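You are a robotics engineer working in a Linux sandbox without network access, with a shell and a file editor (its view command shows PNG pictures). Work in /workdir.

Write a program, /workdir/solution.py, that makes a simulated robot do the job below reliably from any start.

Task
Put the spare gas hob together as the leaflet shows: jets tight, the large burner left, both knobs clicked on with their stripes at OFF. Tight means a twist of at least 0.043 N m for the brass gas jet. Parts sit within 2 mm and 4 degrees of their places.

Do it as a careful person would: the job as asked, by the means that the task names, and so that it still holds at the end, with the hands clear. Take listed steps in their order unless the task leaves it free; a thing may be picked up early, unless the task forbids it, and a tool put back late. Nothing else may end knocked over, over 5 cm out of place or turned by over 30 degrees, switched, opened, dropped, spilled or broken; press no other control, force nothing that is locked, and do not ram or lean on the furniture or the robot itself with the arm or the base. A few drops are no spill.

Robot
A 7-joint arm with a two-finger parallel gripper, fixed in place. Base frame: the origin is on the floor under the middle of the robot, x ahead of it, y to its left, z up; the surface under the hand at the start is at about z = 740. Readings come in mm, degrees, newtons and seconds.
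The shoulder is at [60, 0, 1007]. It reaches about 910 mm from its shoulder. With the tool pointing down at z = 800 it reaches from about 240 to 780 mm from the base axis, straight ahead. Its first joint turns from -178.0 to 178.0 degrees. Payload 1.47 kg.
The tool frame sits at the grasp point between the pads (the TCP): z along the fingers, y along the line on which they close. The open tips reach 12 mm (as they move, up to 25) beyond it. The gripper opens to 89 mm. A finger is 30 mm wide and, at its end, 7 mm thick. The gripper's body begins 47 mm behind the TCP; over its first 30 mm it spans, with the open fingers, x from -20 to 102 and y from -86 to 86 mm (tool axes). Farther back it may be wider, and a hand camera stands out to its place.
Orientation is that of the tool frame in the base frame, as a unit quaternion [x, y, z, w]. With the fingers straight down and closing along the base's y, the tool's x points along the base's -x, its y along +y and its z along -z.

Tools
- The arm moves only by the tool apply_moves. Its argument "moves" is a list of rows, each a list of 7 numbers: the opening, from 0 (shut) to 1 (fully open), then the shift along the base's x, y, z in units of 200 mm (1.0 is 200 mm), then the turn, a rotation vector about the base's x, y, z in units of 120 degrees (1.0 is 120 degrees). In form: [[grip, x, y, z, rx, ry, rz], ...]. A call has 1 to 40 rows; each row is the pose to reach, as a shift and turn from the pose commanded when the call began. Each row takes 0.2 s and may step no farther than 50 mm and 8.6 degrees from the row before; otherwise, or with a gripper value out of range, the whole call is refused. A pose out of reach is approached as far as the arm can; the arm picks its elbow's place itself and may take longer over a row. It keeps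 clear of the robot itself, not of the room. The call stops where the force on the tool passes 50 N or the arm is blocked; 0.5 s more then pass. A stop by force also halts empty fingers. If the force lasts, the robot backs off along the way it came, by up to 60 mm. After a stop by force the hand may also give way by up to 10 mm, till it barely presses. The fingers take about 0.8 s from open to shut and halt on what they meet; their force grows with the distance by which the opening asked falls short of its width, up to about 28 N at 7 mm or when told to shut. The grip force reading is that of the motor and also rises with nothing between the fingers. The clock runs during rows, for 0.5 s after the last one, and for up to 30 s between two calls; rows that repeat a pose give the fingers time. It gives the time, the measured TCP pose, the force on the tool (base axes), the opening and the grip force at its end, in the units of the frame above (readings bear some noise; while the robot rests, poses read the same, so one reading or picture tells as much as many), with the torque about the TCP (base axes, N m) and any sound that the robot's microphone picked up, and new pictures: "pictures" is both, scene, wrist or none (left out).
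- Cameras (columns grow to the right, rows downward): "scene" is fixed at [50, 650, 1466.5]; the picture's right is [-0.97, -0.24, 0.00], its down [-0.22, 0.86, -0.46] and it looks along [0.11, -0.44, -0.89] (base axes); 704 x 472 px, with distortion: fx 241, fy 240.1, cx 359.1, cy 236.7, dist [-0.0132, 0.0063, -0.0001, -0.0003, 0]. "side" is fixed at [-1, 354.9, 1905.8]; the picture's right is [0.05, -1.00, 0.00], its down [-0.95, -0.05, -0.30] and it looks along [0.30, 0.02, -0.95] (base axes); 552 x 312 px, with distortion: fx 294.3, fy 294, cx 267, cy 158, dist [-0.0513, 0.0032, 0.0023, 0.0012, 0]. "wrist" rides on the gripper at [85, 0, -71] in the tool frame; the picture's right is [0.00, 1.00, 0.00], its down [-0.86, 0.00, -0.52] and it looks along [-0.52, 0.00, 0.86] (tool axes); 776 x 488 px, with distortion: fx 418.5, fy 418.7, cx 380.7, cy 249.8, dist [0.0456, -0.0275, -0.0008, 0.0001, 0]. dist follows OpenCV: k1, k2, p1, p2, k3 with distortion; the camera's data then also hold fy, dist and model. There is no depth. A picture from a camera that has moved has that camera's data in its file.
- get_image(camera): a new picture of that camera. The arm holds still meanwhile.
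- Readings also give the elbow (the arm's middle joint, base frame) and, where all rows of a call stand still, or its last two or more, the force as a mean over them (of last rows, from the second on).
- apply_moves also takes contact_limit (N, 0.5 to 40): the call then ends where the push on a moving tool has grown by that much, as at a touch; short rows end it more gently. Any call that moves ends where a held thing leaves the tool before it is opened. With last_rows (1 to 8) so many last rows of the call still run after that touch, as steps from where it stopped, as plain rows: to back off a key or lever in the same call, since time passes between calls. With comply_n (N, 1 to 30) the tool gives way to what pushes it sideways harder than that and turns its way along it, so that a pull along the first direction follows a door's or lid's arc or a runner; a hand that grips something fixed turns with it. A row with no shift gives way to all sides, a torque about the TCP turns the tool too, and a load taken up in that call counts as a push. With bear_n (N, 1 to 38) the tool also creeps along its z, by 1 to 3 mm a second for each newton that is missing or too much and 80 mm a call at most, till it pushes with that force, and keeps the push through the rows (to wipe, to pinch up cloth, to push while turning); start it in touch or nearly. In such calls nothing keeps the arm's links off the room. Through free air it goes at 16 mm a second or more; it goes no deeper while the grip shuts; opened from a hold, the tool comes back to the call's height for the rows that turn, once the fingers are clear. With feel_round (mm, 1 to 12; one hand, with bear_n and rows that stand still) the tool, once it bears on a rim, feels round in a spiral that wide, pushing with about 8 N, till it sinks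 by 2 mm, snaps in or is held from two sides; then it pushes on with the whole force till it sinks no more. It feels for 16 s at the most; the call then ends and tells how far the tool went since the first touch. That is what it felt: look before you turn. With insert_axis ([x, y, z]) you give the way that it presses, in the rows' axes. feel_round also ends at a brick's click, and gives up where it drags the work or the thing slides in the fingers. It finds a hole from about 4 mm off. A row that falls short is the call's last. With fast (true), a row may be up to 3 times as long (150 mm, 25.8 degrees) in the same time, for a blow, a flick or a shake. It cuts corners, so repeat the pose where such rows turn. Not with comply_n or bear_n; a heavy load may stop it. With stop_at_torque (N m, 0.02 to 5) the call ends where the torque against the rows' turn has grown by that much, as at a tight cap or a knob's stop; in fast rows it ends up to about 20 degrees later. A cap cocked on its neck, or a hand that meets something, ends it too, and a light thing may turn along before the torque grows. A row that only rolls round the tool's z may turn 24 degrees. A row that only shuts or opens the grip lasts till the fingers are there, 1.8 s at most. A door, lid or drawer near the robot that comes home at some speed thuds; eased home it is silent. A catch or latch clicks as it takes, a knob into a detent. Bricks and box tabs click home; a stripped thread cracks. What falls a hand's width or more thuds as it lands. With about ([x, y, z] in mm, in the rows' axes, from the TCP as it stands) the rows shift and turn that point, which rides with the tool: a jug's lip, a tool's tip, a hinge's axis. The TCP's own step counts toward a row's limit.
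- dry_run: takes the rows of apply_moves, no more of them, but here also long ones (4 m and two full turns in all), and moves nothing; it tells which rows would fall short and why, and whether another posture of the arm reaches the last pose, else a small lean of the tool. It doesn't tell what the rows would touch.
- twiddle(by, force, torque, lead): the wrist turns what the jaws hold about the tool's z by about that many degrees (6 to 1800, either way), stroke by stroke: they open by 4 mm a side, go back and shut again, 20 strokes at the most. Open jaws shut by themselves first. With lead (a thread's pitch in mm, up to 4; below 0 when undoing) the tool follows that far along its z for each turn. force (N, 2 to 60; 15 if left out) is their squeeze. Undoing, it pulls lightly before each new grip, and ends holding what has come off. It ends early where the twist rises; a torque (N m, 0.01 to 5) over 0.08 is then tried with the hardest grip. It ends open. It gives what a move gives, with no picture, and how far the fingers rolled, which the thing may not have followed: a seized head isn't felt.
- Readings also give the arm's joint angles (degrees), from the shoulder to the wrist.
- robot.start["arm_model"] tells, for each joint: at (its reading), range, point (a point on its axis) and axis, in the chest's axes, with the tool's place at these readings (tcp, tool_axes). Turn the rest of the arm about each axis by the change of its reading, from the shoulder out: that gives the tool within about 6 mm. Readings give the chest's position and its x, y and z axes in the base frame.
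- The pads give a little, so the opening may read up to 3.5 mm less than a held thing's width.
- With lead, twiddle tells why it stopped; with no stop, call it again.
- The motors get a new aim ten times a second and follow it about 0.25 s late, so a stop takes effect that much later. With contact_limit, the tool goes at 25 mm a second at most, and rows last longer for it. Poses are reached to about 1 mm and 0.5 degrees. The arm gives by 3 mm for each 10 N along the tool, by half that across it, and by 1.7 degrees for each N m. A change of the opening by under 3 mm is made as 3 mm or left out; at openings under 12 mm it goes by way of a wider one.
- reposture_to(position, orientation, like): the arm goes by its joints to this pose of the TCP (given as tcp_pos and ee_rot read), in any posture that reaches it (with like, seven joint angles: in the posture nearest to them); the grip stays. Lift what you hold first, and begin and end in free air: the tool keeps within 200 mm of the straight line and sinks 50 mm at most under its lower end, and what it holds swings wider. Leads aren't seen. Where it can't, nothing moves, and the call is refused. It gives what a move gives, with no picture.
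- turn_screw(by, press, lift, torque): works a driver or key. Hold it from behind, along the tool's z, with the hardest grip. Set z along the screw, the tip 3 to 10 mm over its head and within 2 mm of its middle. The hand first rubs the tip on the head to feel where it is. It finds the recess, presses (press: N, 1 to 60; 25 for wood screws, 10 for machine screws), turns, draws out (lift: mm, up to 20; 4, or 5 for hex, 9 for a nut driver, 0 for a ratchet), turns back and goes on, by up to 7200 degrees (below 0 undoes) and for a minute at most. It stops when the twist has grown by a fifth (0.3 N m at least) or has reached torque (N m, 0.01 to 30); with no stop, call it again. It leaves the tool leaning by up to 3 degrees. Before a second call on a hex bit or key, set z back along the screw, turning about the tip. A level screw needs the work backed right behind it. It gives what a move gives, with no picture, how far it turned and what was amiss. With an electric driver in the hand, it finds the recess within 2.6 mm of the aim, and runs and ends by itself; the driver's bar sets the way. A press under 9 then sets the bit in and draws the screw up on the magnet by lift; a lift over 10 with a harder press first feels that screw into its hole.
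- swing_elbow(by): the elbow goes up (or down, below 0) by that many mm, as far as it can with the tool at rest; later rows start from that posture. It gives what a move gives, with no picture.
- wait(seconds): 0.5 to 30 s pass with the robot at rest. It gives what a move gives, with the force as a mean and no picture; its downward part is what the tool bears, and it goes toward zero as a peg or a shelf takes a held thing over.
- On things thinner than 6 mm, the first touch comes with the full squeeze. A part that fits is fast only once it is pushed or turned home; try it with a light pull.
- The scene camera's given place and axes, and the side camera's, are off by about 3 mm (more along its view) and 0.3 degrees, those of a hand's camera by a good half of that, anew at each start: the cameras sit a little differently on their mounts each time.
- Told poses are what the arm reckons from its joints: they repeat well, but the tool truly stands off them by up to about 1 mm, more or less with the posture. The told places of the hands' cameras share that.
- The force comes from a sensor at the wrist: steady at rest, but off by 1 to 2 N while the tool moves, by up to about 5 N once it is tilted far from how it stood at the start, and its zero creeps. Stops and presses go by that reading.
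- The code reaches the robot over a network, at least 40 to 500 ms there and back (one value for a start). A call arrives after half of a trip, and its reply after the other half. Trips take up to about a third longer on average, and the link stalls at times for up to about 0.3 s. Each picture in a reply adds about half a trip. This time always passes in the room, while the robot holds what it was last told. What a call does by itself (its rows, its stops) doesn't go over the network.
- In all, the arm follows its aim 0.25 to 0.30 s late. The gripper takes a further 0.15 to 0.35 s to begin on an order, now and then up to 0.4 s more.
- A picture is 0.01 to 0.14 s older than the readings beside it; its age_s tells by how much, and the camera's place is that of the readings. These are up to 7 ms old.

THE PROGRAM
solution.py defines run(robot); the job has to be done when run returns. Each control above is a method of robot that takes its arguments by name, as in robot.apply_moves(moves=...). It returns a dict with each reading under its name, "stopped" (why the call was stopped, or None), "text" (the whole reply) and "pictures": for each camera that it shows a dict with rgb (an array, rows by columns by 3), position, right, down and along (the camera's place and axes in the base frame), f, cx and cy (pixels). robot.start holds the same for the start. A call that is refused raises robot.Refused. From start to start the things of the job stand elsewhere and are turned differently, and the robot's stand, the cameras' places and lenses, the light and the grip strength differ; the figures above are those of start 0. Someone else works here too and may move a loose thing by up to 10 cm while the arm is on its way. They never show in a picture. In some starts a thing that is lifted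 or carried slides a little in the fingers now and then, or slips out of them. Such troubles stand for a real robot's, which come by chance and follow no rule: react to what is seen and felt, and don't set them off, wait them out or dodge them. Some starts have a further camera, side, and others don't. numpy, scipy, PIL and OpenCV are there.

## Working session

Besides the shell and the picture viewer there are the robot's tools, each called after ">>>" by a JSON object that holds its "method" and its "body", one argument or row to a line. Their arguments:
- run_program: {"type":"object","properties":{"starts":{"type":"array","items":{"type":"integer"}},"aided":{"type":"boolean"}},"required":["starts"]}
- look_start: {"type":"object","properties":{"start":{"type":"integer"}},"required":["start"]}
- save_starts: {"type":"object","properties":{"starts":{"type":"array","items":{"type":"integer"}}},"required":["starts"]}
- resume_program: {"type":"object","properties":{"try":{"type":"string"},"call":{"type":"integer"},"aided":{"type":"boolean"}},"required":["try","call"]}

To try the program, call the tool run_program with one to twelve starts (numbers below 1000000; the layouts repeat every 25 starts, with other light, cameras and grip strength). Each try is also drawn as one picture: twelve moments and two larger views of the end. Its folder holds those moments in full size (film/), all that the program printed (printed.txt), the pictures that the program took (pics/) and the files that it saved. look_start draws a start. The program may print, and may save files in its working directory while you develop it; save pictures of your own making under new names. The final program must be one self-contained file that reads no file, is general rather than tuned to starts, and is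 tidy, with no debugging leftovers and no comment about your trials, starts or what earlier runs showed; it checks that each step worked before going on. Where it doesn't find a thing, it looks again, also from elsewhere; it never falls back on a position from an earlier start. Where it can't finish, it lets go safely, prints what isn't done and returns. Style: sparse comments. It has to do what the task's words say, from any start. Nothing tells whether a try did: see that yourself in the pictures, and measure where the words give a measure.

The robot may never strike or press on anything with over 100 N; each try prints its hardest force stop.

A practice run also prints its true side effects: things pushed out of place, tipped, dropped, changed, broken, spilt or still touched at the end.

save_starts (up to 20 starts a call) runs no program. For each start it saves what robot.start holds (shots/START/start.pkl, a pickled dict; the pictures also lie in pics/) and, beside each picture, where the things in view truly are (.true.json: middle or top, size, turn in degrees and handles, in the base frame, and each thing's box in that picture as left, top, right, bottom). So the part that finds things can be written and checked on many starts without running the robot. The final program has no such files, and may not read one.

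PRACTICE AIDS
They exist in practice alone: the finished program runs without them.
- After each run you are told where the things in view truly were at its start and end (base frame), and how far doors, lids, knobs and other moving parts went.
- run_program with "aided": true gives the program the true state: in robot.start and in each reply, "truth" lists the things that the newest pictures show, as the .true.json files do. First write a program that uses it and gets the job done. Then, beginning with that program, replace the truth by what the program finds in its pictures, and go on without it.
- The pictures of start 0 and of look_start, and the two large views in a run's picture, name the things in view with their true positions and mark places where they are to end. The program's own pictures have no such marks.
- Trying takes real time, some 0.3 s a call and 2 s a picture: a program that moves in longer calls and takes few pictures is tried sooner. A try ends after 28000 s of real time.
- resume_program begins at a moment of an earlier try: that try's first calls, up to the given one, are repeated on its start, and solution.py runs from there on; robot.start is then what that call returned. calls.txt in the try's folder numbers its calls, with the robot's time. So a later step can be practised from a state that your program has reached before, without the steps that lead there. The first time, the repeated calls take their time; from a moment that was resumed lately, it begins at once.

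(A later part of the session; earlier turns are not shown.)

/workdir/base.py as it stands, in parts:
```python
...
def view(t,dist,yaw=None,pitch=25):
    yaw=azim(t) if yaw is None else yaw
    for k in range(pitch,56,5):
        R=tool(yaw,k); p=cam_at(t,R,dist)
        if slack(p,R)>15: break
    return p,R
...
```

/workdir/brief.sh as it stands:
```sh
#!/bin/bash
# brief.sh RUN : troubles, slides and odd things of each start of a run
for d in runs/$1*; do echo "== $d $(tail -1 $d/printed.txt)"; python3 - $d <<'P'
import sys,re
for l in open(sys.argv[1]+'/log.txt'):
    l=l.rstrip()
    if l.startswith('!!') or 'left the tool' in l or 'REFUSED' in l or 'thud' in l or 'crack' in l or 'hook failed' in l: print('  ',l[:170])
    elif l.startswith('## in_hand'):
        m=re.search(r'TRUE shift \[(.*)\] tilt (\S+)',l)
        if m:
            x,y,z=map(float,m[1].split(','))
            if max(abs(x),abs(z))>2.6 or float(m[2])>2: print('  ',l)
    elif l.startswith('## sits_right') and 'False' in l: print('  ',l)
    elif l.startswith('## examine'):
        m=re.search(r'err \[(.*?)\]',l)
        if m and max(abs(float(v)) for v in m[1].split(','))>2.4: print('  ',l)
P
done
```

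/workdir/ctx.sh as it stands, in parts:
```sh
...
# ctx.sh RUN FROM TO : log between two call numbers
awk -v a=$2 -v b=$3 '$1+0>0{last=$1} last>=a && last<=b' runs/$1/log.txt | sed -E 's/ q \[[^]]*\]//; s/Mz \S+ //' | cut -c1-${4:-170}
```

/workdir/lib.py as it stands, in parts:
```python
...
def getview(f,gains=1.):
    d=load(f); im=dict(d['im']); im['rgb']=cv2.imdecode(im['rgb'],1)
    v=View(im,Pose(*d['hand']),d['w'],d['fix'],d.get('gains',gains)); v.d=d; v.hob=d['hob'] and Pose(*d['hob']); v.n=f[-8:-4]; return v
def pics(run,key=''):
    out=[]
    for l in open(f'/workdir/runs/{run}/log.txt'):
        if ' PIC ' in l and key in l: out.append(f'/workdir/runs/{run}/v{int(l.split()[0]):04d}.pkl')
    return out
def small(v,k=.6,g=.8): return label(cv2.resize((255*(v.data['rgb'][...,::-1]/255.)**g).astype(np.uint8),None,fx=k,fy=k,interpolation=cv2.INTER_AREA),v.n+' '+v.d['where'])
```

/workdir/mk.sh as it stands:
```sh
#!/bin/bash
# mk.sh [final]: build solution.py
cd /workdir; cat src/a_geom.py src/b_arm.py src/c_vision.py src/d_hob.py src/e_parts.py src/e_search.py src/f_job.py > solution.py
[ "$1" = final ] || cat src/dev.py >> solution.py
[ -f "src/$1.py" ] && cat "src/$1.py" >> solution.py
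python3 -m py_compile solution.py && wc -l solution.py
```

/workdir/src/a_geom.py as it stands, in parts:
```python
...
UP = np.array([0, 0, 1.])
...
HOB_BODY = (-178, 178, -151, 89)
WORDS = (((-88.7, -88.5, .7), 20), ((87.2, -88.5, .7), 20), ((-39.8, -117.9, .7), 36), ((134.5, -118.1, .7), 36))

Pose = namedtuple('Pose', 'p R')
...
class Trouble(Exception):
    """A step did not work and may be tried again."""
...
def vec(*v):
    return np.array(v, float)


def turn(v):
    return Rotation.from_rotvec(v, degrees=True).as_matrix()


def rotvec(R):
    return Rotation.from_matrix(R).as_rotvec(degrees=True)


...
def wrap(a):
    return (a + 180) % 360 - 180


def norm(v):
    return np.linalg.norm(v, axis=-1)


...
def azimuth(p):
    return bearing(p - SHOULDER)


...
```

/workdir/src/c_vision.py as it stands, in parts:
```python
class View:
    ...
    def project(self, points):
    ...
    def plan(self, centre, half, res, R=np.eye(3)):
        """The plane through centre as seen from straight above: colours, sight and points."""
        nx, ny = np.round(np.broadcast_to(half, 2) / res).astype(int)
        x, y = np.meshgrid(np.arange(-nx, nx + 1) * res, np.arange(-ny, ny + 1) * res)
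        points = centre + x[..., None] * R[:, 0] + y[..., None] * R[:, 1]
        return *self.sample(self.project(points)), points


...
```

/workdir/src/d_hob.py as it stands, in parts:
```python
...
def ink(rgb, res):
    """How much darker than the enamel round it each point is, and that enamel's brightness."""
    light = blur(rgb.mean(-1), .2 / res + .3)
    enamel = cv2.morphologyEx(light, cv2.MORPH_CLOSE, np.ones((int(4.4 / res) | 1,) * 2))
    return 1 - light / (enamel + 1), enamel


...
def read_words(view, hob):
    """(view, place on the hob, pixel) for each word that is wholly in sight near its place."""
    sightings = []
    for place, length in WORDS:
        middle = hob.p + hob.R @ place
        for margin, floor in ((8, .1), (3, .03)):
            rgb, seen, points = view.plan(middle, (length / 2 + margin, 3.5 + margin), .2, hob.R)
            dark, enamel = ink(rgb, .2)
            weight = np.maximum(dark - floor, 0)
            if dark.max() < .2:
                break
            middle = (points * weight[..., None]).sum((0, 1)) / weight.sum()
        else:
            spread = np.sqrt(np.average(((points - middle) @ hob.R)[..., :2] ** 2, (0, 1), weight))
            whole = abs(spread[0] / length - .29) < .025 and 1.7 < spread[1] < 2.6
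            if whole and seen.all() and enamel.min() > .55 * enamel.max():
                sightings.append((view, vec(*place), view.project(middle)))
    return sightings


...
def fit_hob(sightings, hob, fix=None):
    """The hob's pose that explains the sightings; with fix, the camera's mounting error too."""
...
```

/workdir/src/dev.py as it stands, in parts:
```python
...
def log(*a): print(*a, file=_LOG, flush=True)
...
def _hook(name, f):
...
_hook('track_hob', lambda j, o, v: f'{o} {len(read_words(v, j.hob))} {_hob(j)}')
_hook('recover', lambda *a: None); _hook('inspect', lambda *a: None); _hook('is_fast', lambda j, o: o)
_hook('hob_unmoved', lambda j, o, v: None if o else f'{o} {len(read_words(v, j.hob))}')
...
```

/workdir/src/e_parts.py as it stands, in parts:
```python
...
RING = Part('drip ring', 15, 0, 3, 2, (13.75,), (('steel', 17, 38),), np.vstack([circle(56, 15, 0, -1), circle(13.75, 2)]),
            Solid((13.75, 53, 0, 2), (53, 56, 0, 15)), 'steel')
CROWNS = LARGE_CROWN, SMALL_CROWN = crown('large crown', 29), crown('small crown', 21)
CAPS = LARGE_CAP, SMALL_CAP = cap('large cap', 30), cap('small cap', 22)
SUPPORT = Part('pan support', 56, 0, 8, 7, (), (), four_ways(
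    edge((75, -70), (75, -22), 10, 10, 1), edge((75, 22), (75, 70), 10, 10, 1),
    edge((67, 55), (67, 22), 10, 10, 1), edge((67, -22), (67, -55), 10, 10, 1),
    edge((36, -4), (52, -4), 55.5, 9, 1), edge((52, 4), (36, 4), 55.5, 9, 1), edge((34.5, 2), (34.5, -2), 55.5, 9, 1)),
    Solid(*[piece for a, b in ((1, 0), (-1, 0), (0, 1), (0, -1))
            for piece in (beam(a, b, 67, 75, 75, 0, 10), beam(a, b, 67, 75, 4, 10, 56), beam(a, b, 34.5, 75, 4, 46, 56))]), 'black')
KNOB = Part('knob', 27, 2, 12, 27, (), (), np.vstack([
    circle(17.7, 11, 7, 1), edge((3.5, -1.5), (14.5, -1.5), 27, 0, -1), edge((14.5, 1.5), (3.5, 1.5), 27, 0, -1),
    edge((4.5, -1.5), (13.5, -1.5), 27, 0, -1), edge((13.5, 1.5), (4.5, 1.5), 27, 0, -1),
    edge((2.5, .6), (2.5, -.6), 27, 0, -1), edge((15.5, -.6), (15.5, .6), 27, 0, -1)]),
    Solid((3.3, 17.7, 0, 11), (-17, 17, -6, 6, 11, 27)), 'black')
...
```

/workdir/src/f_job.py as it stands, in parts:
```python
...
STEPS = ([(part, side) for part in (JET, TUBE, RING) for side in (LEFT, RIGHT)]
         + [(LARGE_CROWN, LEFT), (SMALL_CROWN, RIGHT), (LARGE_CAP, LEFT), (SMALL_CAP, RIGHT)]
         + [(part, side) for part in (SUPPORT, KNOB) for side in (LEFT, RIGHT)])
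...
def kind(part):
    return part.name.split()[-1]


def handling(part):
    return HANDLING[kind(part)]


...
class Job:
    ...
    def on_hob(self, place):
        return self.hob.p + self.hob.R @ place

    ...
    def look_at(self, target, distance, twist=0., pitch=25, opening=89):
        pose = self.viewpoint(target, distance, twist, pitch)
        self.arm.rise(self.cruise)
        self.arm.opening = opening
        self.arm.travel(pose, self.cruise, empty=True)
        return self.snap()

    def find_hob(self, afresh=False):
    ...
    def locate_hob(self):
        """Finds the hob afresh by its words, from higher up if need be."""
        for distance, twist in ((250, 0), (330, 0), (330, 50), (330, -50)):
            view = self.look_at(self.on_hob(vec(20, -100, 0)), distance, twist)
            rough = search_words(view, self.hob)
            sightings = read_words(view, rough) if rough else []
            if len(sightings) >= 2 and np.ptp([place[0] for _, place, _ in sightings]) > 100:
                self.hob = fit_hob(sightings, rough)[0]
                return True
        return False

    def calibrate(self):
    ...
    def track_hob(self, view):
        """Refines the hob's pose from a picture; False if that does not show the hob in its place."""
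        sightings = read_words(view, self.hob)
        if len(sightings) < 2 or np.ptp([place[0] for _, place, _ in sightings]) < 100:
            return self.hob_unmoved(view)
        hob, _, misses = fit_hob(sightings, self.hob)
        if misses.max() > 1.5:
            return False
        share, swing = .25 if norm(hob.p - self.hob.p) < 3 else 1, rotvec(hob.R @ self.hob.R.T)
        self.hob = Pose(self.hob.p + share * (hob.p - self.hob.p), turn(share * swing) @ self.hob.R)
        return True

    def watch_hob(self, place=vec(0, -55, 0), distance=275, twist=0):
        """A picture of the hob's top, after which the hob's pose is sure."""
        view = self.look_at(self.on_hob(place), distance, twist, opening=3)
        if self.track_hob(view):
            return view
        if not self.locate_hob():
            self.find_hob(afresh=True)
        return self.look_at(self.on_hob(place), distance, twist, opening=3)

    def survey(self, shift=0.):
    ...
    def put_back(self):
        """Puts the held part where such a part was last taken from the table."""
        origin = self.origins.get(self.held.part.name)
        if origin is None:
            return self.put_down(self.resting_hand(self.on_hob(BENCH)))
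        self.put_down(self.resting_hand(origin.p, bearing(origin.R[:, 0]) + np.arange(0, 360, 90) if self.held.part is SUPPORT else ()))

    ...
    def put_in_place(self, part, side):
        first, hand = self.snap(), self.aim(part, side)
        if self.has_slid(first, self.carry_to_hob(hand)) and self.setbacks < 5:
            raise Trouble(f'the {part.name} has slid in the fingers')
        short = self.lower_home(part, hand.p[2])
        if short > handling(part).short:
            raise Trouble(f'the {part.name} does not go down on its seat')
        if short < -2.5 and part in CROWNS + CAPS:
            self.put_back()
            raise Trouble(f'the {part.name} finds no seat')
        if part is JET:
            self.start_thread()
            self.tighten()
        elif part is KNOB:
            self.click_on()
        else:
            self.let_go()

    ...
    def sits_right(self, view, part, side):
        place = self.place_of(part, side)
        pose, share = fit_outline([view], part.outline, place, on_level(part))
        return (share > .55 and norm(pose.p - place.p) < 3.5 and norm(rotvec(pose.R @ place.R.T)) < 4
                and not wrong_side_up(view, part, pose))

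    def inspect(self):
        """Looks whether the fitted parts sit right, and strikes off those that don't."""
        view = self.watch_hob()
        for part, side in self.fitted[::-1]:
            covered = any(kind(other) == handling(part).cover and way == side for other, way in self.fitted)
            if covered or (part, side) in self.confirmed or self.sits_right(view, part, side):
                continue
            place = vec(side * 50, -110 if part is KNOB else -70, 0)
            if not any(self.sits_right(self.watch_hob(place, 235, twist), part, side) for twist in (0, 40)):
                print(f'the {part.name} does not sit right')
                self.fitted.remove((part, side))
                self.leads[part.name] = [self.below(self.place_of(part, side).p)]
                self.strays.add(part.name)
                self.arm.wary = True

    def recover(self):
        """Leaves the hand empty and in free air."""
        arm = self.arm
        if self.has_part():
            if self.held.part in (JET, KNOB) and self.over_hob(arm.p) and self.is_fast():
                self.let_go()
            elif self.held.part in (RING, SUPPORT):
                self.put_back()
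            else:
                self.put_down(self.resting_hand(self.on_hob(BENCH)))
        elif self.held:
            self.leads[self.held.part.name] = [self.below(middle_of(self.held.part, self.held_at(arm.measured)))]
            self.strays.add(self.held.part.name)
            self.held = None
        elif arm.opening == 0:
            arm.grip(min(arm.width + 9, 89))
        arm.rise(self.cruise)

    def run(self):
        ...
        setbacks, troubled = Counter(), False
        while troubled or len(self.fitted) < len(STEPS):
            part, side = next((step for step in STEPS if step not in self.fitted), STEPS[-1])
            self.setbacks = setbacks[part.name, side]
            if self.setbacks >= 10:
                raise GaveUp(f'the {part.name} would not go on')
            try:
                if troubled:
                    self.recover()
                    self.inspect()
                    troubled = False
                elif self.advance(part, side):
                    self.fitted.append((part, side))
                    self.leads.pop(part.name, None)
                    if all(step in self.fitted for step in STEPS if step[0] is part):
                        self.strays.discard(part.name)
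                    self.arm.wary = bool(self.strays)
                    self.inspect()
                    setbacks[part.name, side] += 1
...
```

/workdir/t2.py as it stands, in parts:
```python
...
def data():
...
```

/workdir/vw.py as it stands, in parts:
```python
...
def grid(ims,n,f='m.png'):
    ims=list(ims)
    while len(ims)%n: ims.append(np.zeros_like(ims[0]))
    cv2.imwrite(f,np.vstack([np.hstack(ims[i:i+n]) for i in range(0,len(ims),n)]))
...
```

```bash
cd /workdir && ./brief.sh 024; grep -n "DONE" runs/024_start53/log.txt
```

```text
== runs/024_start12 calls 503 pictures 122 time 861.5
== runs/024_start3 calls 443 pictures 106 time 878.9
== runs/024_start53 calls 810 pictures 201 time 1530.8
   277 travel.rise.go t 559.8 [590.8, 524.8, 808.4] F [-0.1, -0.2, 0.1] Mz 0.02 w 30.8 q [40, 62, 11, 50, -11, 58, 4] stopped in row 1: the held thing left the tool
   !! advance stopped in row 1: the held thing left the tool; the commanded pose is now the measured one
   278 recover.rise.go t 560.3 [591.7, 525.5, 821.5] F [-0.2, -0.3, 1.5] Mz 0.0 w 0.0 q [40, 62, 11, 50, -11, 59, 4] stopped in row 1: the held thing left the tool
   !! recover stopped in row 1: the held thing left the tool; the commanded pose is now the measured one
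   352 carry.travel.go t 683.0 [758.5, 9.8, 884.0] F [0.2, 0.0, 0.0] Mz 0.01 w 27.6 q [1, 56, 0, 46, 0, 78, 0] stopped in row 14: the held thing left the tool
   !! advance stopped in row 14: the held thing left the tool; the commanded pose is now the measured one
   ## sits_right small crown 1 False share 0.30 off 1.2 err [0.8, 2.7, 0.0] true tilt 0 yaw 40.0 mine 4.0
   ## sits_right small crown 1 False share 0.23 off 2.9 err [0.8, 2.7, 0.0] true tilt 0 yaw 40.0 mine 4.0
   ## sits_right small crown 1 False share 0.29 off 2.0 err [0.8, 2.7, 0.0] true tilt 0 yaw 40.0 mine 4.0
   ## sits_right mixing tube 1 False share 0.26 off 2.3 err [0.8, 1.7, 0.0] true tilt 0 yaw 70.0 mine 4.0
   ## sits_right mixing tube 1 False share 0.00 off 0.0 err [0.8, 1.7, 0.0] true tilt 0 yaw 70.0 mine 4.0
   ## sits_right mixing tube 1 False share 0.15 off 2.0 err [0.8, 1.7, 0.0] true tilt 0 yaw 70.0 mine 4.0
   ## sits_right jet 1 False share 0.00 off 0.0 err [0.8, 0.7, 0.0] true tilt 0 yaw 74.0 mine 4.0
   ## sits_right jet 1 False share 0.00 off 0.0 err [0.8, 0.7, 0.0] true tilt 0 yaw 74.0 mine 4.0
   ## sits_right jet 1 False share 0.00 off 0.0 err [0.8, 0.7, 0.0] true tilt 0 yaw 74.0 mine 4.0
   !! examine the hand finds no place to look from
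   !! examine the hand finds no place to look from
   !! advance the jet is not to be found
== runs/024_start65 calls 509 pictures 131 time 880.5
   ## sits_right knob 1 False share 0.72 off 1.4 err [-0.9, 0.2, 0.5] true tilt 0 yaw -95.0 mine -4.2
   ## sits_right large cap -1 False share 0.95 off 3.6 err [-3.4, 1.1, -0.5] true tilt 0 yaw -79.0 mine -4.2
102:## advance DONE jet -1 setbacks 0.5 t 191.8 cpu 9
179:## advance DONE jet 1 setbacks 0.5 t 356.9 cpu 15
208:## advance DONE mixing tube -1 setbacks 0 t 387.1 cpu 21
239:## advance DONE mixing tube 1 setbacks 0 t 423.1 cpu 26
273:## advance DONE drip ring -1 setbacks 0 t 457.3 cpu 28
305:## advance DONE drip ring 1 setbacks 0 t 503.2 cpu 29
342:## advance DONE large crown -1 setbacks 0 t 540.3 cpu 32
410:## advance DONE small crown 1 setbacks 2 t 626.0 cpu 40
445:## advance DONE large cap -1 setbacks 0 t 660.4 cpu 42
```

```bash
cd /workdir && for s in 65 12 3 53; do echo == $s; grep -E "## (track_hob|calibrate|locate_hob)" runs/024_start$s/log.txt | sed -E 's/\[[0-9., ]*790.0\]//' | cut -c1-110; done; grep -E "sits_right|DONE|lower_home" runs/024_start65/log.txt | tail -42 | cut -c1-120
```

```text
== 65
## locate_hob True  -94.40 err [-2.0, 1.4] -0.40
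## calibrate [0.24, 1.16, -0.37, -0.18, -0.0, 0.15]  -94.58 err [-1.7, -0.7] -0.58
## track_hob True 2  -94.58 err [-1.8, -0.6] -0.58
## track_hob True 2  -94.57 err [-1.7, -0.5] -0.57
## track_hob True 2  -94.56 err [-1.7, -0.5] -0.56
## track_hob True 2  -94.57 err [-1.7, -0.4] -0.57
## track_hob True 2  -94.57 err [-1.7, -0.4] -0.57
## track_hob True 2  -94.56 err [-1.7, -0.3] -0.56
## track_hob True 2  -94.56 err [-1.6, -0.3] -0.56
## track_hob True 2  -94.56 err [-1.6, -0.2] -0.56
## track_hob True 3  -94.56 err [-1.6, -0.3] -0.56
## track_hob True 2  -94.56 err [-1.6, -0.3] -0.56
## track_hob True 2  -94.56 err [-1.6, -0.3] -0.56
## track_hob False 0  -94.56 err [-1.6, -0.3] -0.56
## locate_hob True  -94.49 err [-1.3, -0.4] -0.49
## track_hob False 0  -94.49 err [-1.3, -0.4] -0.49
## locate_hob True  -94.38 err [-1.2, -0.2] -0.38
## track_hob False 0  -94.38 err [-1.2, -0.2] -0.38
## locate_hob True  -94.18 err [-2.5, 0.3] -0.18
## track_hob True 1  -94.18 err [-2.5, 0.3] -0.18
## track_hob False 0  -94.18 err [-2.5, 0.3] -0.18
## locate_hob True  -94.25 err [-2.2, 0.2] -0.25
== 12
## locate_hob True  -43.36 err [-0.5, 0.7] -0.36
## calibrate [-1.72, 0.69, 1.45, 0.07, -0.16, 0.0]  -43.25 err [-0.9, -0.9] -0.25
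## track_hob True 2  -43.23 err [-1.0, -0.9] -0.23
## track_hob True 2  -43.24 err [-1.1, -0.9] -0.24
## track_hob True 3  -43.24 err [-1.1, -1.1] -0.24
## track_hob True 2  -43.23 err [-1.2, -1.0] -0.23
## track_hob True 2  -43.23 err [-1.1, -0.9] -0.23
## track_hob True 2  -43.21 err [-1.2, -0.8] -0.21
## track_hob True 2  -43.21 err [-1.2, -0.9] -0.21
## track_hob True 2  -43.20 err [-1.2, -0.8] -0.20
## track_hob True 2  -43.21 err [-1.2, -0.9] -0.21
## track_hob True 2  -43.20 err [-1.2, -0.9] -0.20
## track_hob True 1  -43.20 err [-1.2, -0.9] -0.20
## track_hob False 0  -43.20 err [-1.2, -0.9] -0.20
## locate_hob True  -43.19 err [-1.2, -0.8] -0.19
## track_hob False 0  -43.19 err [-1.2, -0.8] -0.19
## locate_hob True  -43.01 err [-1.5, -0.8] -0.01
## track_hob False 0  -43.01 err [-1.5, -0.8] -0.01
## locate_hob True  -43.26 err [-2.0, -0.3] -0.26
== 3
## locate_hob True  -86.32 err [-1.5, -2.4] -0.32
## calibrate [-0.52, -2.02, 0.25, -0.01, 0.02, -0.25]  -86.07 err [-2.0, -0.4] -0.07
## track_hob True 2  -86.06 err [-2.1, -1.3] -0.06
## track_hob True 2  -86.06 err [-2.1, -0.3] -0.06
## track_hob True 2  -86.06 err [-2.1, -0.4] -0.06
## track_hob True 2  -86.06 err [-2.1, -0.4] -0.06
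## track_hob True 2  -86.07 err [-2.1, -0.4] -0.07
## track_hob True 2  -86.08 err [-2.1, -0.4] -0.08
## track_hob True 2  -86.07 err [-2.1, -0.4] -0.07
## track_hob True 2  -86.07 err [-2.1, -0.5] -0.07
## track_hob True 2  -86.06 err [-2.1, -0.5] -0.06
## track_hob True 2  -86.07 err [-2.1, -0.5] -0.07
## track_hob True 1  -86.07 err [-2.1, -0.5] -0.07
## track_hob False 0  -86.07 err [-2.1, -0.5] -0.07
## locate_hob True  -86.02 err [-1.9, -0.6] -0.02
## track_hob False 0  -86.02 err [-1.9, -0.6] -0.02
## locate_hob True  -85.89 err [-2.1, -0.4] 0.11
## track_hob False 0  -85.89 err [-2.1, -0.4] 0.11
## locate_hob True  -86.14 err [-2.5, -0.6] -0.14
== 53
## locate_hob True  -85.78 err [0.1, 2.3] 0.22
## calibrate [-0.78, -0.29, -0.67, -0.29, -0.09, 0.03]  -85.94 err [-0.3, 1.3] 0.06
## track_hob True 1  -85.94 err [-0.3, 1.3] 0.06
## track_hob True 3  -85.97 err [-0.4, 1.2] 0.03
## track_hob True 1  -85.97 err [-0.4, 1.2] 0.03
## track_hob True 2  -85.99 err [-0.4, 1.4] 0.01
## track_hob True 1  -85.99 err [-0.4, 1.4] 0.01
## track_hob True 2  -86.01 err [-0.5, 1.4] -0.01
## track_hob True 1  -86.01 err [-0.5, 1.4] -0.01
## track_hob True 2  -86.02 err [-0.5, 1.4] -0.02
## track_hob True 2  -86.03 err [-0.4, 1.4] -0.03
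## track_hob True 2  -86.03 err [-0.5, 1.3] -0.03
## track_hob True 2  -86.03 err [-0.3, 1.2] -0.03
## track_hob True 2  -86.03 err [-0.3, 1.2] -0.03
## track_hob True 2  -86.03 err [-0.3, 1.2] -0.03
## track_hob True 2  -86.03 err [-0.3, 1.2] -0.03
## track_hob True 2  -86.03 err [-0.3, 1.2] -0.03
## track_hob True 2  -86.03 err [-0.3, 1.2] -0.03
## track_hob True 2  -86.03 err [-0.3, 1.2] -0.03
## sits_right small cap 1 True share 0.94 off 0.8 err [-1.0, -1.0, -0.5] true tilt 0 yaw 36.0 mine -4.6
## sits_right large cap -1 True share 0.85 off 0.8 err [-1.0, -0.6, -0.5] true tilt 0 yaw -78.0 mine -4.6
401 lower_home.descend.go t 718.9 [669.0, 210.6, 871.9] F [0.3, -0.7, -3.9] Mz 0.02 w 7.9 q [19, 40, 0, 77, 0, 64, 24] 
402 lower_home.lower.go t 721.7 [668.3, 210.8, 857.9] F [-0.2, -0.7, -3.2] Mz 0.01 w 7.9 q [19, 40, 0, 78, 0, 62, 24] st
## lower_home short -0.4
## advance DONE pan support -1 setbacks 0.25 t 722.9 cpu 44
## sits_right pan support -1 True share 0.84 off 0.8 err [-1.0, 0.4, 0.0] true tilt 0 yaw -95.0 mine -4.6
## sits_right small cap 1 True share 0.96 off 0.5 err [-1.0, -1.0, -0.5] true tilt 0 yaw 36.0 mine -4.6
## sits_right large cap -1 True share 0.97 off 2.1 err [-2.0, 0.4, -0.5] true tilt 0 yaw -79.0 mine -4.6
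419 lower_home.descend.go t 747.1 [655.9, 34.6, 871.5] F [0.5, -0.7, -3.6] Mz 0.02 w 7.9 q [5, 29, -2, 93, 2, 57, 7] 
420 lower_home.lower.go t 750.1 [655.6, 34.4, 858.8] F [1.0, -0.6, -2.1] Mz 0.02 w 7.9 q [5, 30, -2, 94, 2, 56, 7] stopp
## lower_home short 0.2
## advance DONE pan support 1 setbacks 0 t 752.1 cpu 49
## sits_right pan support 1 True share 0.78 off 1.2 err [-0.5, 0.9, 0.0] true tilt 0 yaw -95.0 mine -4.5
## sits_right pan support -1 True share 0.86 off 0.3 err [-0.8, 0.3, 0.0] true tilt 0 yaw -95.0 mine -4.5
## sits_right small cap 1 True share 0.90 off 1.1 err [-0.5, -1.1, -0.5] true tilt 0 yaw 36.0 mine -4.5
## sits_right large cap -1 True share 0.92 off 1.7 err [-1.8, 0.3, -0.5] true tilt 0 yaw -79.0 mine -4.5
443 lower_home.descend.go t 781.5 [593.6, 216.7, 844.7] F [0.7, -0.3, 0.4] Mz 0.01 w 12.1 q [21, 28, 1, 100, -1, 52, 27]
444 lower_home.lower.go t 783.6 [593.8, 216.3, 837.3] F [1.3, -0.1, 0.2] Mz 0.01 w 12.1 q [23, 28, -1, 101, 1, 51, 26] s
445 advance.put_in_place.lower_home t 792.8 [594.1, 215.6, 831.7] F [0.7, -0.1, 1.3] Mz 0.01 w 12.1 q [22, 29, -1, 101, 
446 lower_home.lower.go t 794.0 [594.3, 215.6, 831.7] F [0.5, -0.4, 1.1] Mz 0.01 w 12.1 q [22, 29, -1, 101, 1, 50, 26] s
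## lower_home short 1.0
## advance DONE knob -1 setbacks 0 t 805.4 cpu 52
## sits_right knob -1 True share 0.76 off 0.1 err [-0.5, 0.6, 0.5] true tilt 0 yaw -95.0 mine -4.4
## sits_right pan support 1 True share 0.76 off 1.5 err [-0.3, 1.1, 0.0] true tilt 0 yaw -95.0 mine -4.4
## sits_right pan support -1 True share 0.84 off 0.5 err [-0.9, 0.6, 0.0] true tilt 0 yaw -95.0 mine -4.4
## sits_right small cap 1 True share 0.92 off 1.0 err [-0.3, -0.9, -0.5] true tilt 0 yaw 36.0 mine -4.4
## sits_right large cap -1 True share 0.92 off 1.9 err [-1.9, 0.6, -0.5] true tilt 0 yaw -79.0 mine -4.4
472 lower_home.descend.go t 831.0 [580.1, 41.8, 845.4] F [0.4, -0.6, 0.5] Mz 0.01 w 12.1 q [-7, 19, 12, 114, -5, 47, 13]
473 lower_home.lower.go t 833.0 [580.4, 41.5, 837.5] F [0.2, -0.6, 1.0] Mz 0.01 w 12.1 q [-7, 20, 12, 115, -6, 46, 13] s
474 advance.put_in_place.lower_home t 836.2 [579.9, 41.0, 831.6] F [0.3, -0.6, 1.2] Mz 0.01 w 12.1 q [-7, 20, 12, 115, -
475 lower_home.lower.go t 837.4 [580.0, 41.1, 831.6] F [0.4, -0.5, 1.1] Mz 0.01 w 12.1 q [-7, 20, 12, 115, -6, 45, 13] s
## lower_home short 0.8
## advance DONE knob 1 setbacks 0 t 848.8 cpu 55
## sits_right knob 1 False share 0.72 off 1.4 err [-0.9, 0.2, 0.5] true tilt 0 yaw -95.0 mine -4.2
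## sits_right knob 1 True share 0.88 off 0.8 err [-0.9, 0.2, 0.5] true tilt 0 yaw -95.0 mine -4.2
## sits_right knob -1 True share 0.77 off 1.6 err [-2.1, 0.7, 0.5] true tilt 0 yaw -95.0 mine -4.2
## sits_right pan support 1 True share 0.78 off 2.4 err [-1.3, 1.6, 0.0] true tilt 0 yaw -95.0 mine -4.2
## sits_right pan support -1 True share 0.86 off 2.3 err [-2.4, 1.1, 0.0] true tilt 0 yaw -95.0 mine -4.2
## sits_right small cap 1 True share 0.92 off 0.3 err [-1.3, -0.4, -0.5] true tilt 0 yaw 36.0 mine -4.2
## sits_right large cap -1 False share 0.95 off 3.6 err [-3.4, 1.1, -0.5] true tilt 0 yaw -79.0 mine -4.2
## sits_right large cap -1 True share 0.94 off 3.4 err [-3.1, 1.0, -0.5] true tilt 0 yaw -79.0 mine -4.3
```

```bash
cd /workdir && cat > t31.py <<'E'
exec(open('lib.py').read())
fs=pics('024_start65','watch_hob')
ims=[small(getview(f),.62) for f in (fs[0],fs[6],fs[10],fs[11],fs[12],fs[13])]
grid(ims,3)
E
python3 t31.py
```

```text
(no output)
```

View /workdir/m.png

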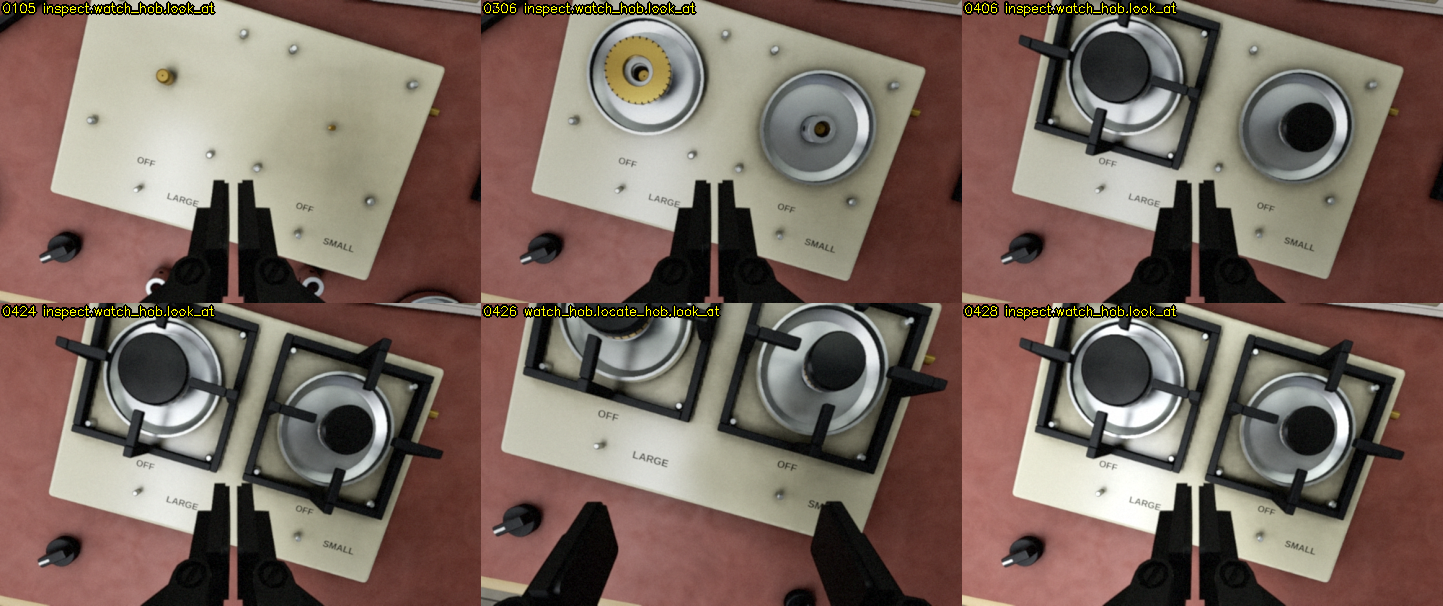

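```bash
cd /workdir && cat > t31.py <<'E'
exec(open('lib.py').read())
def dbg(view,hob,margins):
    out=[]
    for place, length in WORDS:
        middle = hob.p + hob.R @ place; s='none'
        for margin, floor in margins:
            rgb, seen, points = view.plan(middle, (length / 2 + margin, 3.5 + margin), .2, hob.R)
            dark, enamel = ink(rgb, .2)
            weight = np.maximum(dark - floor, 0)
            if dark.max() < .2: break
            middle = (points * weight[..., None]).sum((0, 1)) / weight.sum()
        else:
            spread = np.sqrt(np.average(((points - middle) @ hob.R)[..., :2] ** 2, (0, 1), weight))
            s=f'{spread[0]/length:.3f} {spread[1]:.2f} {int(seen.all())} {enamel.min()/enamel.max():.2f} {norm(middle-hob.p-hob.R@place):.1f}'
        out.append(s.ljust(22))
    return ' | '.join(out)
for r in ('65','12','3'):
  fs=pics('024_start'+r,'watch_hob')
  for f in (fs[0],fs[10],fs[11],fs[12],fs[-1]):
    v=getview(f); print(r,v.n,dbg(v,v.hob,((8,.1),(3,.03))))
E
python3 t31.py
```

```text
65 0105 0.272 2.00 1 0.83 0.9  | 0.275 2.01 1 0.82 0.6  | 0.345 3.32 0 0.03 7.6  | 0.260 2.07 1 0.82 0.3 
65 0406 0.309 3.95 1 0.03 10.9 | 0.275 2.05 1 0.78 0.4  | 0.364 3.34 0 0.02 12.6 | 0.267 2.10 1 0.78 1.5 
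65 0424 0.319 4.09 1 0.02 10.4 | 0.367 4.57 1 0.06 8.3  | 0.370 3.52 0 0.02 11.9 | 0.265 2.08 1 0.80 0.9 
65 0426 0.276 2.13 1 0.83 0.4  | 0.278 2.34 1 0.77 0.7  | 0.273 2.05 1 0.88 0.1  | 0.286 3.62 0 0.04 9.8 
65 0508 0.273 3.53 1 0.68 0.7  | 0.284 2.84 1 0.65 0.8  | 0.321 3.79 0 0.04 2.9  | 0.333 3.11 1 0.17 15.6
12 0086 0.275 2.01 1 0.83 0.3  | 0.273 2.03 1 0.81 0.2  | 0.306 3.55 0 0.04 11.8 | 0.262 2.09 1 0.77 0.5 
12 0402 0.324 3.85 1 0.03 11.7 | 0.276 2.05 1 0.80 0.4  | 0.300 3.70 0 0.03 14.0 | 0.264 2.09 1 0.76 0.7 
12 0431 0.332 3.91 1 0.03 11.4 | 0.364 4.48 1 0.05 9.4  | 0.300 3.57 0 0.03 13.5 | 0.261 2.07 1 0.78 0.3 
12 0433 0.275 2.15 1 0.85 0.1  | 0.278 2.47 1 0.81 0.3  | 0.270 2.04 1 0.87 0.4  | 0.259 2.09 1 0.76 0.3 
12 0503 0.364 4.12 1 0.05 7.4  | 0.394 3.85 1 0.15 6.2  | 0.298 3.50 0 0.03 13.2 | 0.374 2.84 1 0.07 12.3
3 0092 0.275 2.01 1 0.87 0.3  | 0.271 2.03 1 0.82 0.0  | 0.313 3.35 0 0.03 9.4  | 0.264 2.09 1 0.81 0.2 
3 0362 0.373 4.33 1 0.02 8.5  | 0.272 2.08 1 0.83 0.3  | 0.322 3.13 0 0.02 11.0 | 0.262 2.10 1 0.80 0.6 
3 0380 0.357 4.28 1 0.02 9.5  | 0.349 4.61 1 0.05 6.5  | 0.316 3.17 0 0.02 11.6 | 0.264 2.10 1 0.82 0.2 
3 0382 0.276 2.11 1 0.87 0.4  | 0.276 2.38 1 0.77 0.3  | 0.270 2.06 1 0.89 0.2  | 0.263 2.11 1 0.81 0.1 
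3 0443 0.374 3.75 1 0.05 6.5  | 0.378 3.43 1 0.26 4.1  | 0.306 3.42 0 0.02 9.4  | 0.370 2.76 1 0.06 11.3
```

```bash
cd /workdir && python3 - <<'E'
s=open('src/a_geom.py').read()
s=s.replace("((134.5, -118.1, .7), 36))","((134.5, -118.1, .7), 34.5))")
open('src/a_geom.py','w').write(s)
s=open('src/d_hob.py').read()
s=s.replace('''            weight = np.maximum(dark - floor, 0)
            if dark.max() < .2:
                break
''','''            weight = np.maximum(dark - floor, 0) * cv2.erode(np.uint8(enamel > .55 * enamel.max()), np.ones((15, 15)))
            if weight.max() < .2 - floor:
                break
''')
s=s.replace("abs(spread[0] / length - .29) < .025","abs(spread[0] / length - .283) < .025")
open('src/d_hob.py','w').write(s)

s=open('src/f_job.py').read()
s=s.replace('''                self.hob = fit_hob(sightings, rough)[0]
                return True
        return False
''','''                self.update_hob(fit_hob(sightings, rough)[0])
                return True
        return False

    def update_hob(self, hob):
        swing = rotvec(hob.R @ self.hob.R.T)
        share = .25 if norm(hob.p - self.hob.p) < 3 and norm(swing) < 1 else 1
        self.hob = Pose(self.hob.p + share * (hob.p - self.hob.p), turn(share * swing) @ self.hob.R)
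''')
s=s.replace('''        share, swing = .25 if norm(hob.p - self.hob.p) < 3 else 1, rotvec(hob.R @ self.hob.R.T)
        self.hob = Pose(self.hob.p + share * (hob.p - self.hob.p), turn(share * swing) @ self.hob.R)
        return True
''','''        self.update_hob(hob)
        return True
''')
s=s.replace('''    def watch_hob(self, place=vec(0, -55, 0), distance=275, twist=0):
        """A picture of the hob's top, after which the hob's pose is sure."""
        view = self.look_at(self.on_hob(place), distance, twist, opening=3)
        if self.track_hob(view):
            return view
        if not self.locate_hob():
            self.find_hob(afresh=True)
        return self.look_at(self.on_hob(place), distance, twist, opening=3)
''','''    def watch_hob(self, place=vec(15, -55, 0), distance=275, twist=0):
        """A picture of the hob's top, after which the hob's pose is sure."""
        def look():
            target = self.on_hob(place)
            return self.look_at(target, distance, twist + wrap(self.back - azimuth(target)), opening=3)

        view = look()
        if self.track_hob(view):
            return view
        if not self.locate_hob():
            self.find_hob(afresh=True)
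        return look()
''')
s=s.replace('''        if short > handling(part).short:
            raise Trouble(f'the {part.name} does not go down on its seat')
        if short < -2.5 and part in CROWNS + CAPS:
            self.put_back()
            raise Trouble(f'the {part.name} finds no seat')
''','''        if short > handling(part).short or (short < -2.5 and part in CROWNS + CAPS):
            self.arm.wary = True
            self.clear_hand()
            self.inspect()
            raise Trouble(f'the {part.name} does not find its seat')
''')
s=s.replace('''        for part, side in self.fitted[::-1]:
            covered = any(kind(other) == handling(part).cover and way == side for other, way in self.fitted)
            if covered or (part, side) in self.confirmed or self.sits_right(view, part, side):
                continue
''','''        covers = [(kind(part), side) for part, side in self.fitted]
        for part, side in self.fitted[::-1]:
            if (handling(part).cover, side) in covers or (part, side) in self.confirmed or self.sits_right(view, part, side):
                continue
''')
s=s.replace('''    def recover(self):
        """Leaves the hand empty and in free air."""''','''    def clear_hand(self):
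        """Leaves the hand empty and in free air."""''')
s=s.replace('''                    self.recover()
                    self.inspect()
                    troubled = False''','''                    self.clear_hand()
                    self.watch_hob()
                    troubled = False''')
s=s.replace("self.recover()","self.clear_hand()")
open('src/f_job.py','w').write(s)
d=open('src/dev.py').read()
d=d.replace("_hook('recover'","_hook('clear_hand'")
open('src/dev.py','w').write(d)
E
cat > t31.py <<'E'
exec(open('lib.py').read())
from collections import Counter
for key in ('watch_hob.look_at','carry_to_hob','calibrate','locate_hob'):
  c=Counter(); worst=0
  for r in ('024_start65','024_start12','024_start3','023_start50','023_start61','023_start57'):
    for f in pics(r,key):
        v=getview(f); s=read_words(v,v.hob); c[len(s)]+=1
        if key not in('calibrate','locate_hob'):
          for _,pl,px in s: worst=max(worst,norm(v.project(v.hob.p+v.hob.R@pl)-px)*norm(v.hob.p+v.hob.R@pl-v.eye)/v.data['f'])
  print(key,sorted(c.items()),worst)
E
python3 t31.py
```

```text
watch_hob.look_at [(0, 2), (1, 19), (2, 9), (3, 50), (4, 18)] 2.460030576728591
carry_to_hob [(0, 67), (1, 54), (2, 19), (3, 1), (4, 30)] 2.639352189588632
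calibrate [(0, 24), (2, 5), (3, 28), (4, 15)] 0
locate_hob [(1, 5), (2, 8), (3, 8), (4, 8)] 0
```

```bash
cd /workdir && cat >> src/drop.py <<'E'
_jrun = Job.run
def _jrun2(self):
    for k in range(8):
        try: return _jrun(self)
        except GaveUp as e:
            step = next(s for s in STEPS if s not in self.fitted); print('GAVE UP', e, step[0].name, step[1]); log('!! GAVE UP', e)
            for s in STEPS[STEPS.index(step):]:
                if s == step or (s[1] == step[1] and s[0] not in (SUPPORT, KNOB) and step[0] is not RING and s not in self.fitted): STEPS.remove(s)
            self.find_hob = self.calibrate = lambda **k: None
            self.clear_hand()
Job.run = _jrun2
E
./mk.sh drop
```

```text
1696 solution.py
```

>>> {"method": "run_program", "body": {
  "starts": [1,2,4,7],
  "aided": true
}}

```text
start 1: the program ran to its end; ended at 1968 s after 964 calls; force stops 0; side effects: none; picture: runs/025_start1/film.png
truly, at the start (base frame, mm): spare gas hob middle [424.0, 423.0, 770.0], turned -45.0 degrees; mixing tube middle [257.0, 330.0, 753.0], turned -179.0 degrees; steel drip ring middle [566.0, 147.0, 747.0], turned -39.0 degrees; large burner crown middle [670.0, -52.0, 749.0], turned -146.0 degrees; large burner cap middle [589.0, -1.0, 748.0], turned -32.0 degrees; iron pan support middle [752.0, 221.0, 768.0], turned -32.0 degrees; mixing tube middle [13.0, 651.0, 753.0], turned -105.0 degrees; steel drip ring middle [95.0, 584.0, 747.0], turned -45.0 degrees; small burner crown middle [-58.0, 665.0, 749.0], turned -144.0 degrees; small burner cap middle [25.0, 486.0, 748.0], turned -44.0 degrees; iron pan support middle [207.0, 728.0, 768.0], turned 13.0 degrees; brass gas jet middle [308.0, 304.0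, 747.0], turned 24.0 degrees; black gas knob middle [370.0, 196.0, 753.0], turned 120.0 degrees; brass gas jet middle [432.0, 195.0, 747.0], turned -134.0 degrees; black gas knob middle [139.0, 406.0, 753.0], turned 143.0 degrees
truly, at the end (base frame, mm): spare gas hob middle [424.0, 423.0, 770.0], turned -45.0 degrees; steel drip ring middle [499.0, 389.0, 797.0], turned -12.0 degrees; large burner crown middle [375.0, 513.0, 817.0], turned -52.0 degrees; large burner cap middle [375.0, 513.0, 828.0], turned 27.0 degrees; iron pan support middle [500.0, 389.0, 818.0], turned -45.0 degrees; mixing tube middle [375.0, 513.0, 803.0], turned -134.0 degrees; steel drip ring middle [375.0, 512.0, 797.0], turned -72.0 degrees; small burner crown middle [500.0, 389.0, 817.0], turned 154.0 degrees; small burner cap middle [500.0, 390.0, 828.0], turned -41.0 degrees; iron pan support middle [375.0, 514.0, 818.0], turned -45.0 degrees; black gas knob middle [417.0, 306.0, 805.0], turned -44.0 degrees; black gas knob middle [292.0, 430.0, 805.0], turned -45.0 degrees; gas hob leaflet middle [644.0, 639.0, 873.0], turned -47.0 degrees
the jet is no longer where it was; trying again
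the jet is no longer where it was; trying again
the jet is no longer where it was; trying again
the held thing left the tool; trying again
the mixing tube has slid in the fingers; trying again
the mixing tube has slid in the fingers; trying again
the mixing tube has slid in the fingers; trying again
the held thing left the tool; trying again
the held thing left the tool; trying again
the held thing left the tool; trying again
the held thing left the tool; trying again
the held thing left the tool; trying again
the held thing left the tool; trying again
calls 964 pictures 222 time 1967.2

start 2: the program ran to its end; ended at 1820 s after 745 calls; force stops 0; side effects: none; picture: runs/025_start2/film.png
truly, at the start (base frame, mm): spare gas hob middle [526.0, 422.0, 770.0], turned -45.0 degrees; mixing tube middle [317.0, 298.0, 753.0], turned 3.0 degrees; steel drip ring middle [622.0, 79.0, 747.0], turned 6.0 degrees; large burner crown middle [746.0, -1.0, 749.0], turned 103.0 degrees; large burner cap middle [674.0, -62.0, 748.0], turned -133.0 degrees; iron pan support middle [834.0, 186.0, 768.0], turned -80.0 degrees; mixing tube middle [367.0, 352.0, 753.0], turned 38.0 degrees; steel drip ring middle [188.0, 488.0, 747.0], turned 50.0 degrees; small burner crown middle [153.0, 602.0, 749.0], turned -82.0 degrees; small burner cap middle [152.0, 795.0, 748.0], turned -29.0 degrees; iron pan support middle [321.0, 630.0, 768.0], turned -39.0 degrees; brass gas jet middle [417.0, 248.0, 747.0], turned -10.0 degrees; black gas knob middle [453.0, 197.0, 753.0], turned 117.0 degrees; brass gas jet middle [397.0, 323.0, 747.0], turned 11.0 degrees; black gas knob middle [291.0, 419.0, 753.0], turned -25.0 degrees
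truly, at the end (base frame, mm): spare gas hob middle [526.0, 422.0, 770.0], turned -45.0 degrees; mixing tube middle [602.0, 388.0, 803.0], turned 4.0 degrees; steel drip ring middle [602.0, 387.0, 797.0], turned 33.0 degrees; large burner crown middle [478.0, 512.0, 817.0], turned 153.0 degrees; large burner cap middle [478.0, 512.0, 828.0], turned -143.0 degrees; iron pan support middle [478.0, 512.0, 818.0], turned -45.0 degrees; mixing tube middle [477.0, 512.0, 803.0], turned 38.0 degrees; steel drip ring middle [477.0, 512.0, 797.0], turned 27.0 degrees; small burner crown middle [603.0, 388.0, 817.0], turned -128.0 degrees; small burner cap middle [604.0, 388.0, 828.0], turned -76.0 degrees; iron pan support middle [352.0, 621.0, 793.0], turned -45.0 degrees; brass gas jet middle [602.0, 389.0, 799.0], turned 143.0 degrees; black gas knob middle [453.0, 197.0, 753.0], turned 117.0 degrees; brass gas jet middle [477.0, 513.0, 799.0], turned 179.0 degrees; black gas knob middle [128.0, 112.0, 64.0], turned 20.0 degrees; gas hob leaflet middle [680.0, 662.0, 873.0], turned -48.0 degrees
the held thing left the tool; trying again
the jet is no longer where it was; trying again
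the jet is no longer where it was; trying again
the jet is no longer where it was; trying again
the held thing left the tool; trying again
the held thing left the tool; trying again
the held thing left the tool; trying again
GAVE UP the pan support is not to be found pan support 1
the held thing left the tool; trying again
the fingers did not get the knob; trying again
row 1 steps farther than a row can; nothing moved
Not done: the left knob
Not done: the right knob
calls 745 pictures 198 time 1819.9

start 4: the program ran to its end; ended at 1813 s after 870 calls; force stops 0; side effects: none; picture: runs/025_start4/film.png
truly, at the start (base frame, mm): spare gas hob middle [449.0, 476.0, 770.0], turned -45.0 degrees; mixing tube middle [439.0, 242.0, 753.0], turned -6.0 degrees; steel drip ring middle [555.0, 162.0, 747.0], turned -40.0 degrees; large burner crown middle [723.0, 45.0, 749.0], turned -127.0 degrees; large burner cap middle [612.0, 56.0, 748.0], turned -39.0 degrees; iron pan support middle [693.0, 269.0, 768.0], turned 117.0 degrees; mixing tube middle [256.0, 447.0, 753.0], turned 45.0 degrees; steel drip ring middle [177.0, 655.0, 747.0], turned -31.0 degrees; small burner crown middle [-56.0, 711.0, 749.0], turned -87.0 degrees; small burner cap middle [91.0, 774.0, 748.0], turned -173.0 degrees; iron pan support middle [260.0, 820.0, 768.0], turned -39.0 degrees; brass gas jet middle [308.0, 335.0, 747.0], turned -144.0 degrees; black gas knob middle [402.0, 197.0, 753.0], turned 137.0 degrees; brass gas jet middle [316.0, 392.0, 747.0], turned -161.0 degrees; black gas knob middle [197.0, 469.0, 753.0], turned 95.0 degrees
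truly, at the end (base frame, mm): spare gas hob middle [449.0, 472.0, 770.0], turned -43.0 degrees; mixing tube middle [526.0, 441.0, 803.0], turned -4.0 degrees; steel drip ring middle [526.0, 441.0, 797.0], turned -13.0 degrees; large burner crown middle [397.0, 562.0, 817.0], turned -45.0 degrees; large burner cap middle [398.0, 562.0, 828.0], turned 13.0 degrees; iron pan support middle [525.0, 440.0, 818.0], turned 137.0 degrees; mixing tube middle [398.0, 561.0, 803.0], turned 76.0 degrees; steel drip ring middle [398.0, 561.0, 797.0], turned -47.0 degrees; small burner crown middle [525.0, 440.0, 817.0], turned -23.0 degrees; small burner cap middle [525.0, 441.0, 828.0], turned 142.0 degrees; iron pan support middle [397.0, 561.0, 818.0], turned -43.0 degrees; brass gas jet middle [525.0, 441.0, 799.0], turned 124.0 degrees; black gas knob middle [444.0, 355.0, 805.0], turned -44.0 degrees; brass gas jet middle [397.0, 562.0, 799.0], turned 139.0 degrees; black gas knob middle [316.0, 476.0, 805.0], turned -43.0 degrees; gas hob leaflet middle [657.0, 662.0, 873.0], turned -47.0 degrees
the held thing left the tool; trying again
the held thing left the tool; trying again
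the held thing left the tool; trying again
the held thing left the tool; trying again
the large crown has slid in the fingers; trying again
the held thing left the tool; trying again
the small crown cannot be put down; trying again
the held thing left the tool; trying again
the held thing left the tool; trying again
calls 870 pictures 214 time 1812.2

start 7: the program ran to its end; ended at 1612 s after 770 calls; force stops 0; side effects: none; picture: runs/025_start7/film.png
truly, at the start (base frame, mm): spare gas hob middle [665.0, -50.0, 770.0], turned -92.0 degrees; mixing tube middle [441.0, -138.0, 753.0], turned 46.0 degrees; steel drip ring middle [450.0, -341.0, 747.0], turned 91.0 degrees; large burner crown middle [429.0, -537.0, 749.0], turned 88.0 degrees; large burner cap middle [659.0, -510.0, 748.0], turned -54.0 degrees; iron pan support middle [636.0, -345.0, 768.0], turned -97.0 degrees; mixing tube middle [430.0, -254.0, 753.0], turned 2.0 degrees; steel drip ring middle [482.0, 267.0, 747.0], turned -92.0 degrees; small burner crown middle [531.0, 468.0, 749.0], turned -64.0 degrees; small burner cap middle [453.0, 513.0, 748.0], turned 125.0 degrees; iron pan support middle [694.0, 273.0, 768.0], turned 2.0 degrees; brass gas jet middle [496.0, -137.0, 747.0], turned -27.0 degrees; black gas knob middle [492.0, -242.0, 753.0], turned 112.0 degrees; brass gas jet middle [493.0, 7.0, 747.0], turned -78.0 degrees; black gas knob middle [486.0, 88.0, 753.0], turned -134.0 degrees
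truly, at the end (base frame, mm): spare gas hob middle [665.0, -50.0, 770.0], turned -92.0 degrees; mixing tube middle [698.0, 48.0, 803.0], turned 73.0 degrees; steel drip ring middle [698.0, 48.0, 797.0], turned 137.0 degrees; large burner crown middle [698.0, 48.0, 817.0], turned 85.0 degrees; large burner cap middle [698.0, 48.0, 828.0], turned -9.0 degrees; iron pan support middle [697.0, 48.0, 818.0], turned -92.0 degrees; mixing tube middle [693.0, -128.0, 803.0], turned -4.0 degrees; steel drip ring middle [694.0, -128.0, 797.0], turned -46.0 degrees; small burner crown middle [693.0, -129.0, 817.0], turned -120.0 degrees; small burner cap middle [693.0, -128.0, 828.0], turned 76.0 degrees; iron pan support middle [692.0, -128.0, 818.0], turned -2.0 degrees; black gas knob middle [575.0, -125.0, 805.0], turned -92.0 degrees; black gas knob middle [579.0, 51.0, 805.0], turned -92.0 degrees; gas hob leaflet middle [946.0, -50.0, 873.0], turned -94.0 degrees
the held thing left the tool; trying again
the held thing left the tool; trying again
the drip ring has slid in the fingers; trying again
the held thing left the tool; trying again
the held thing left the tool; trying again
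calls 770 pictures 196 time 1611.6
```

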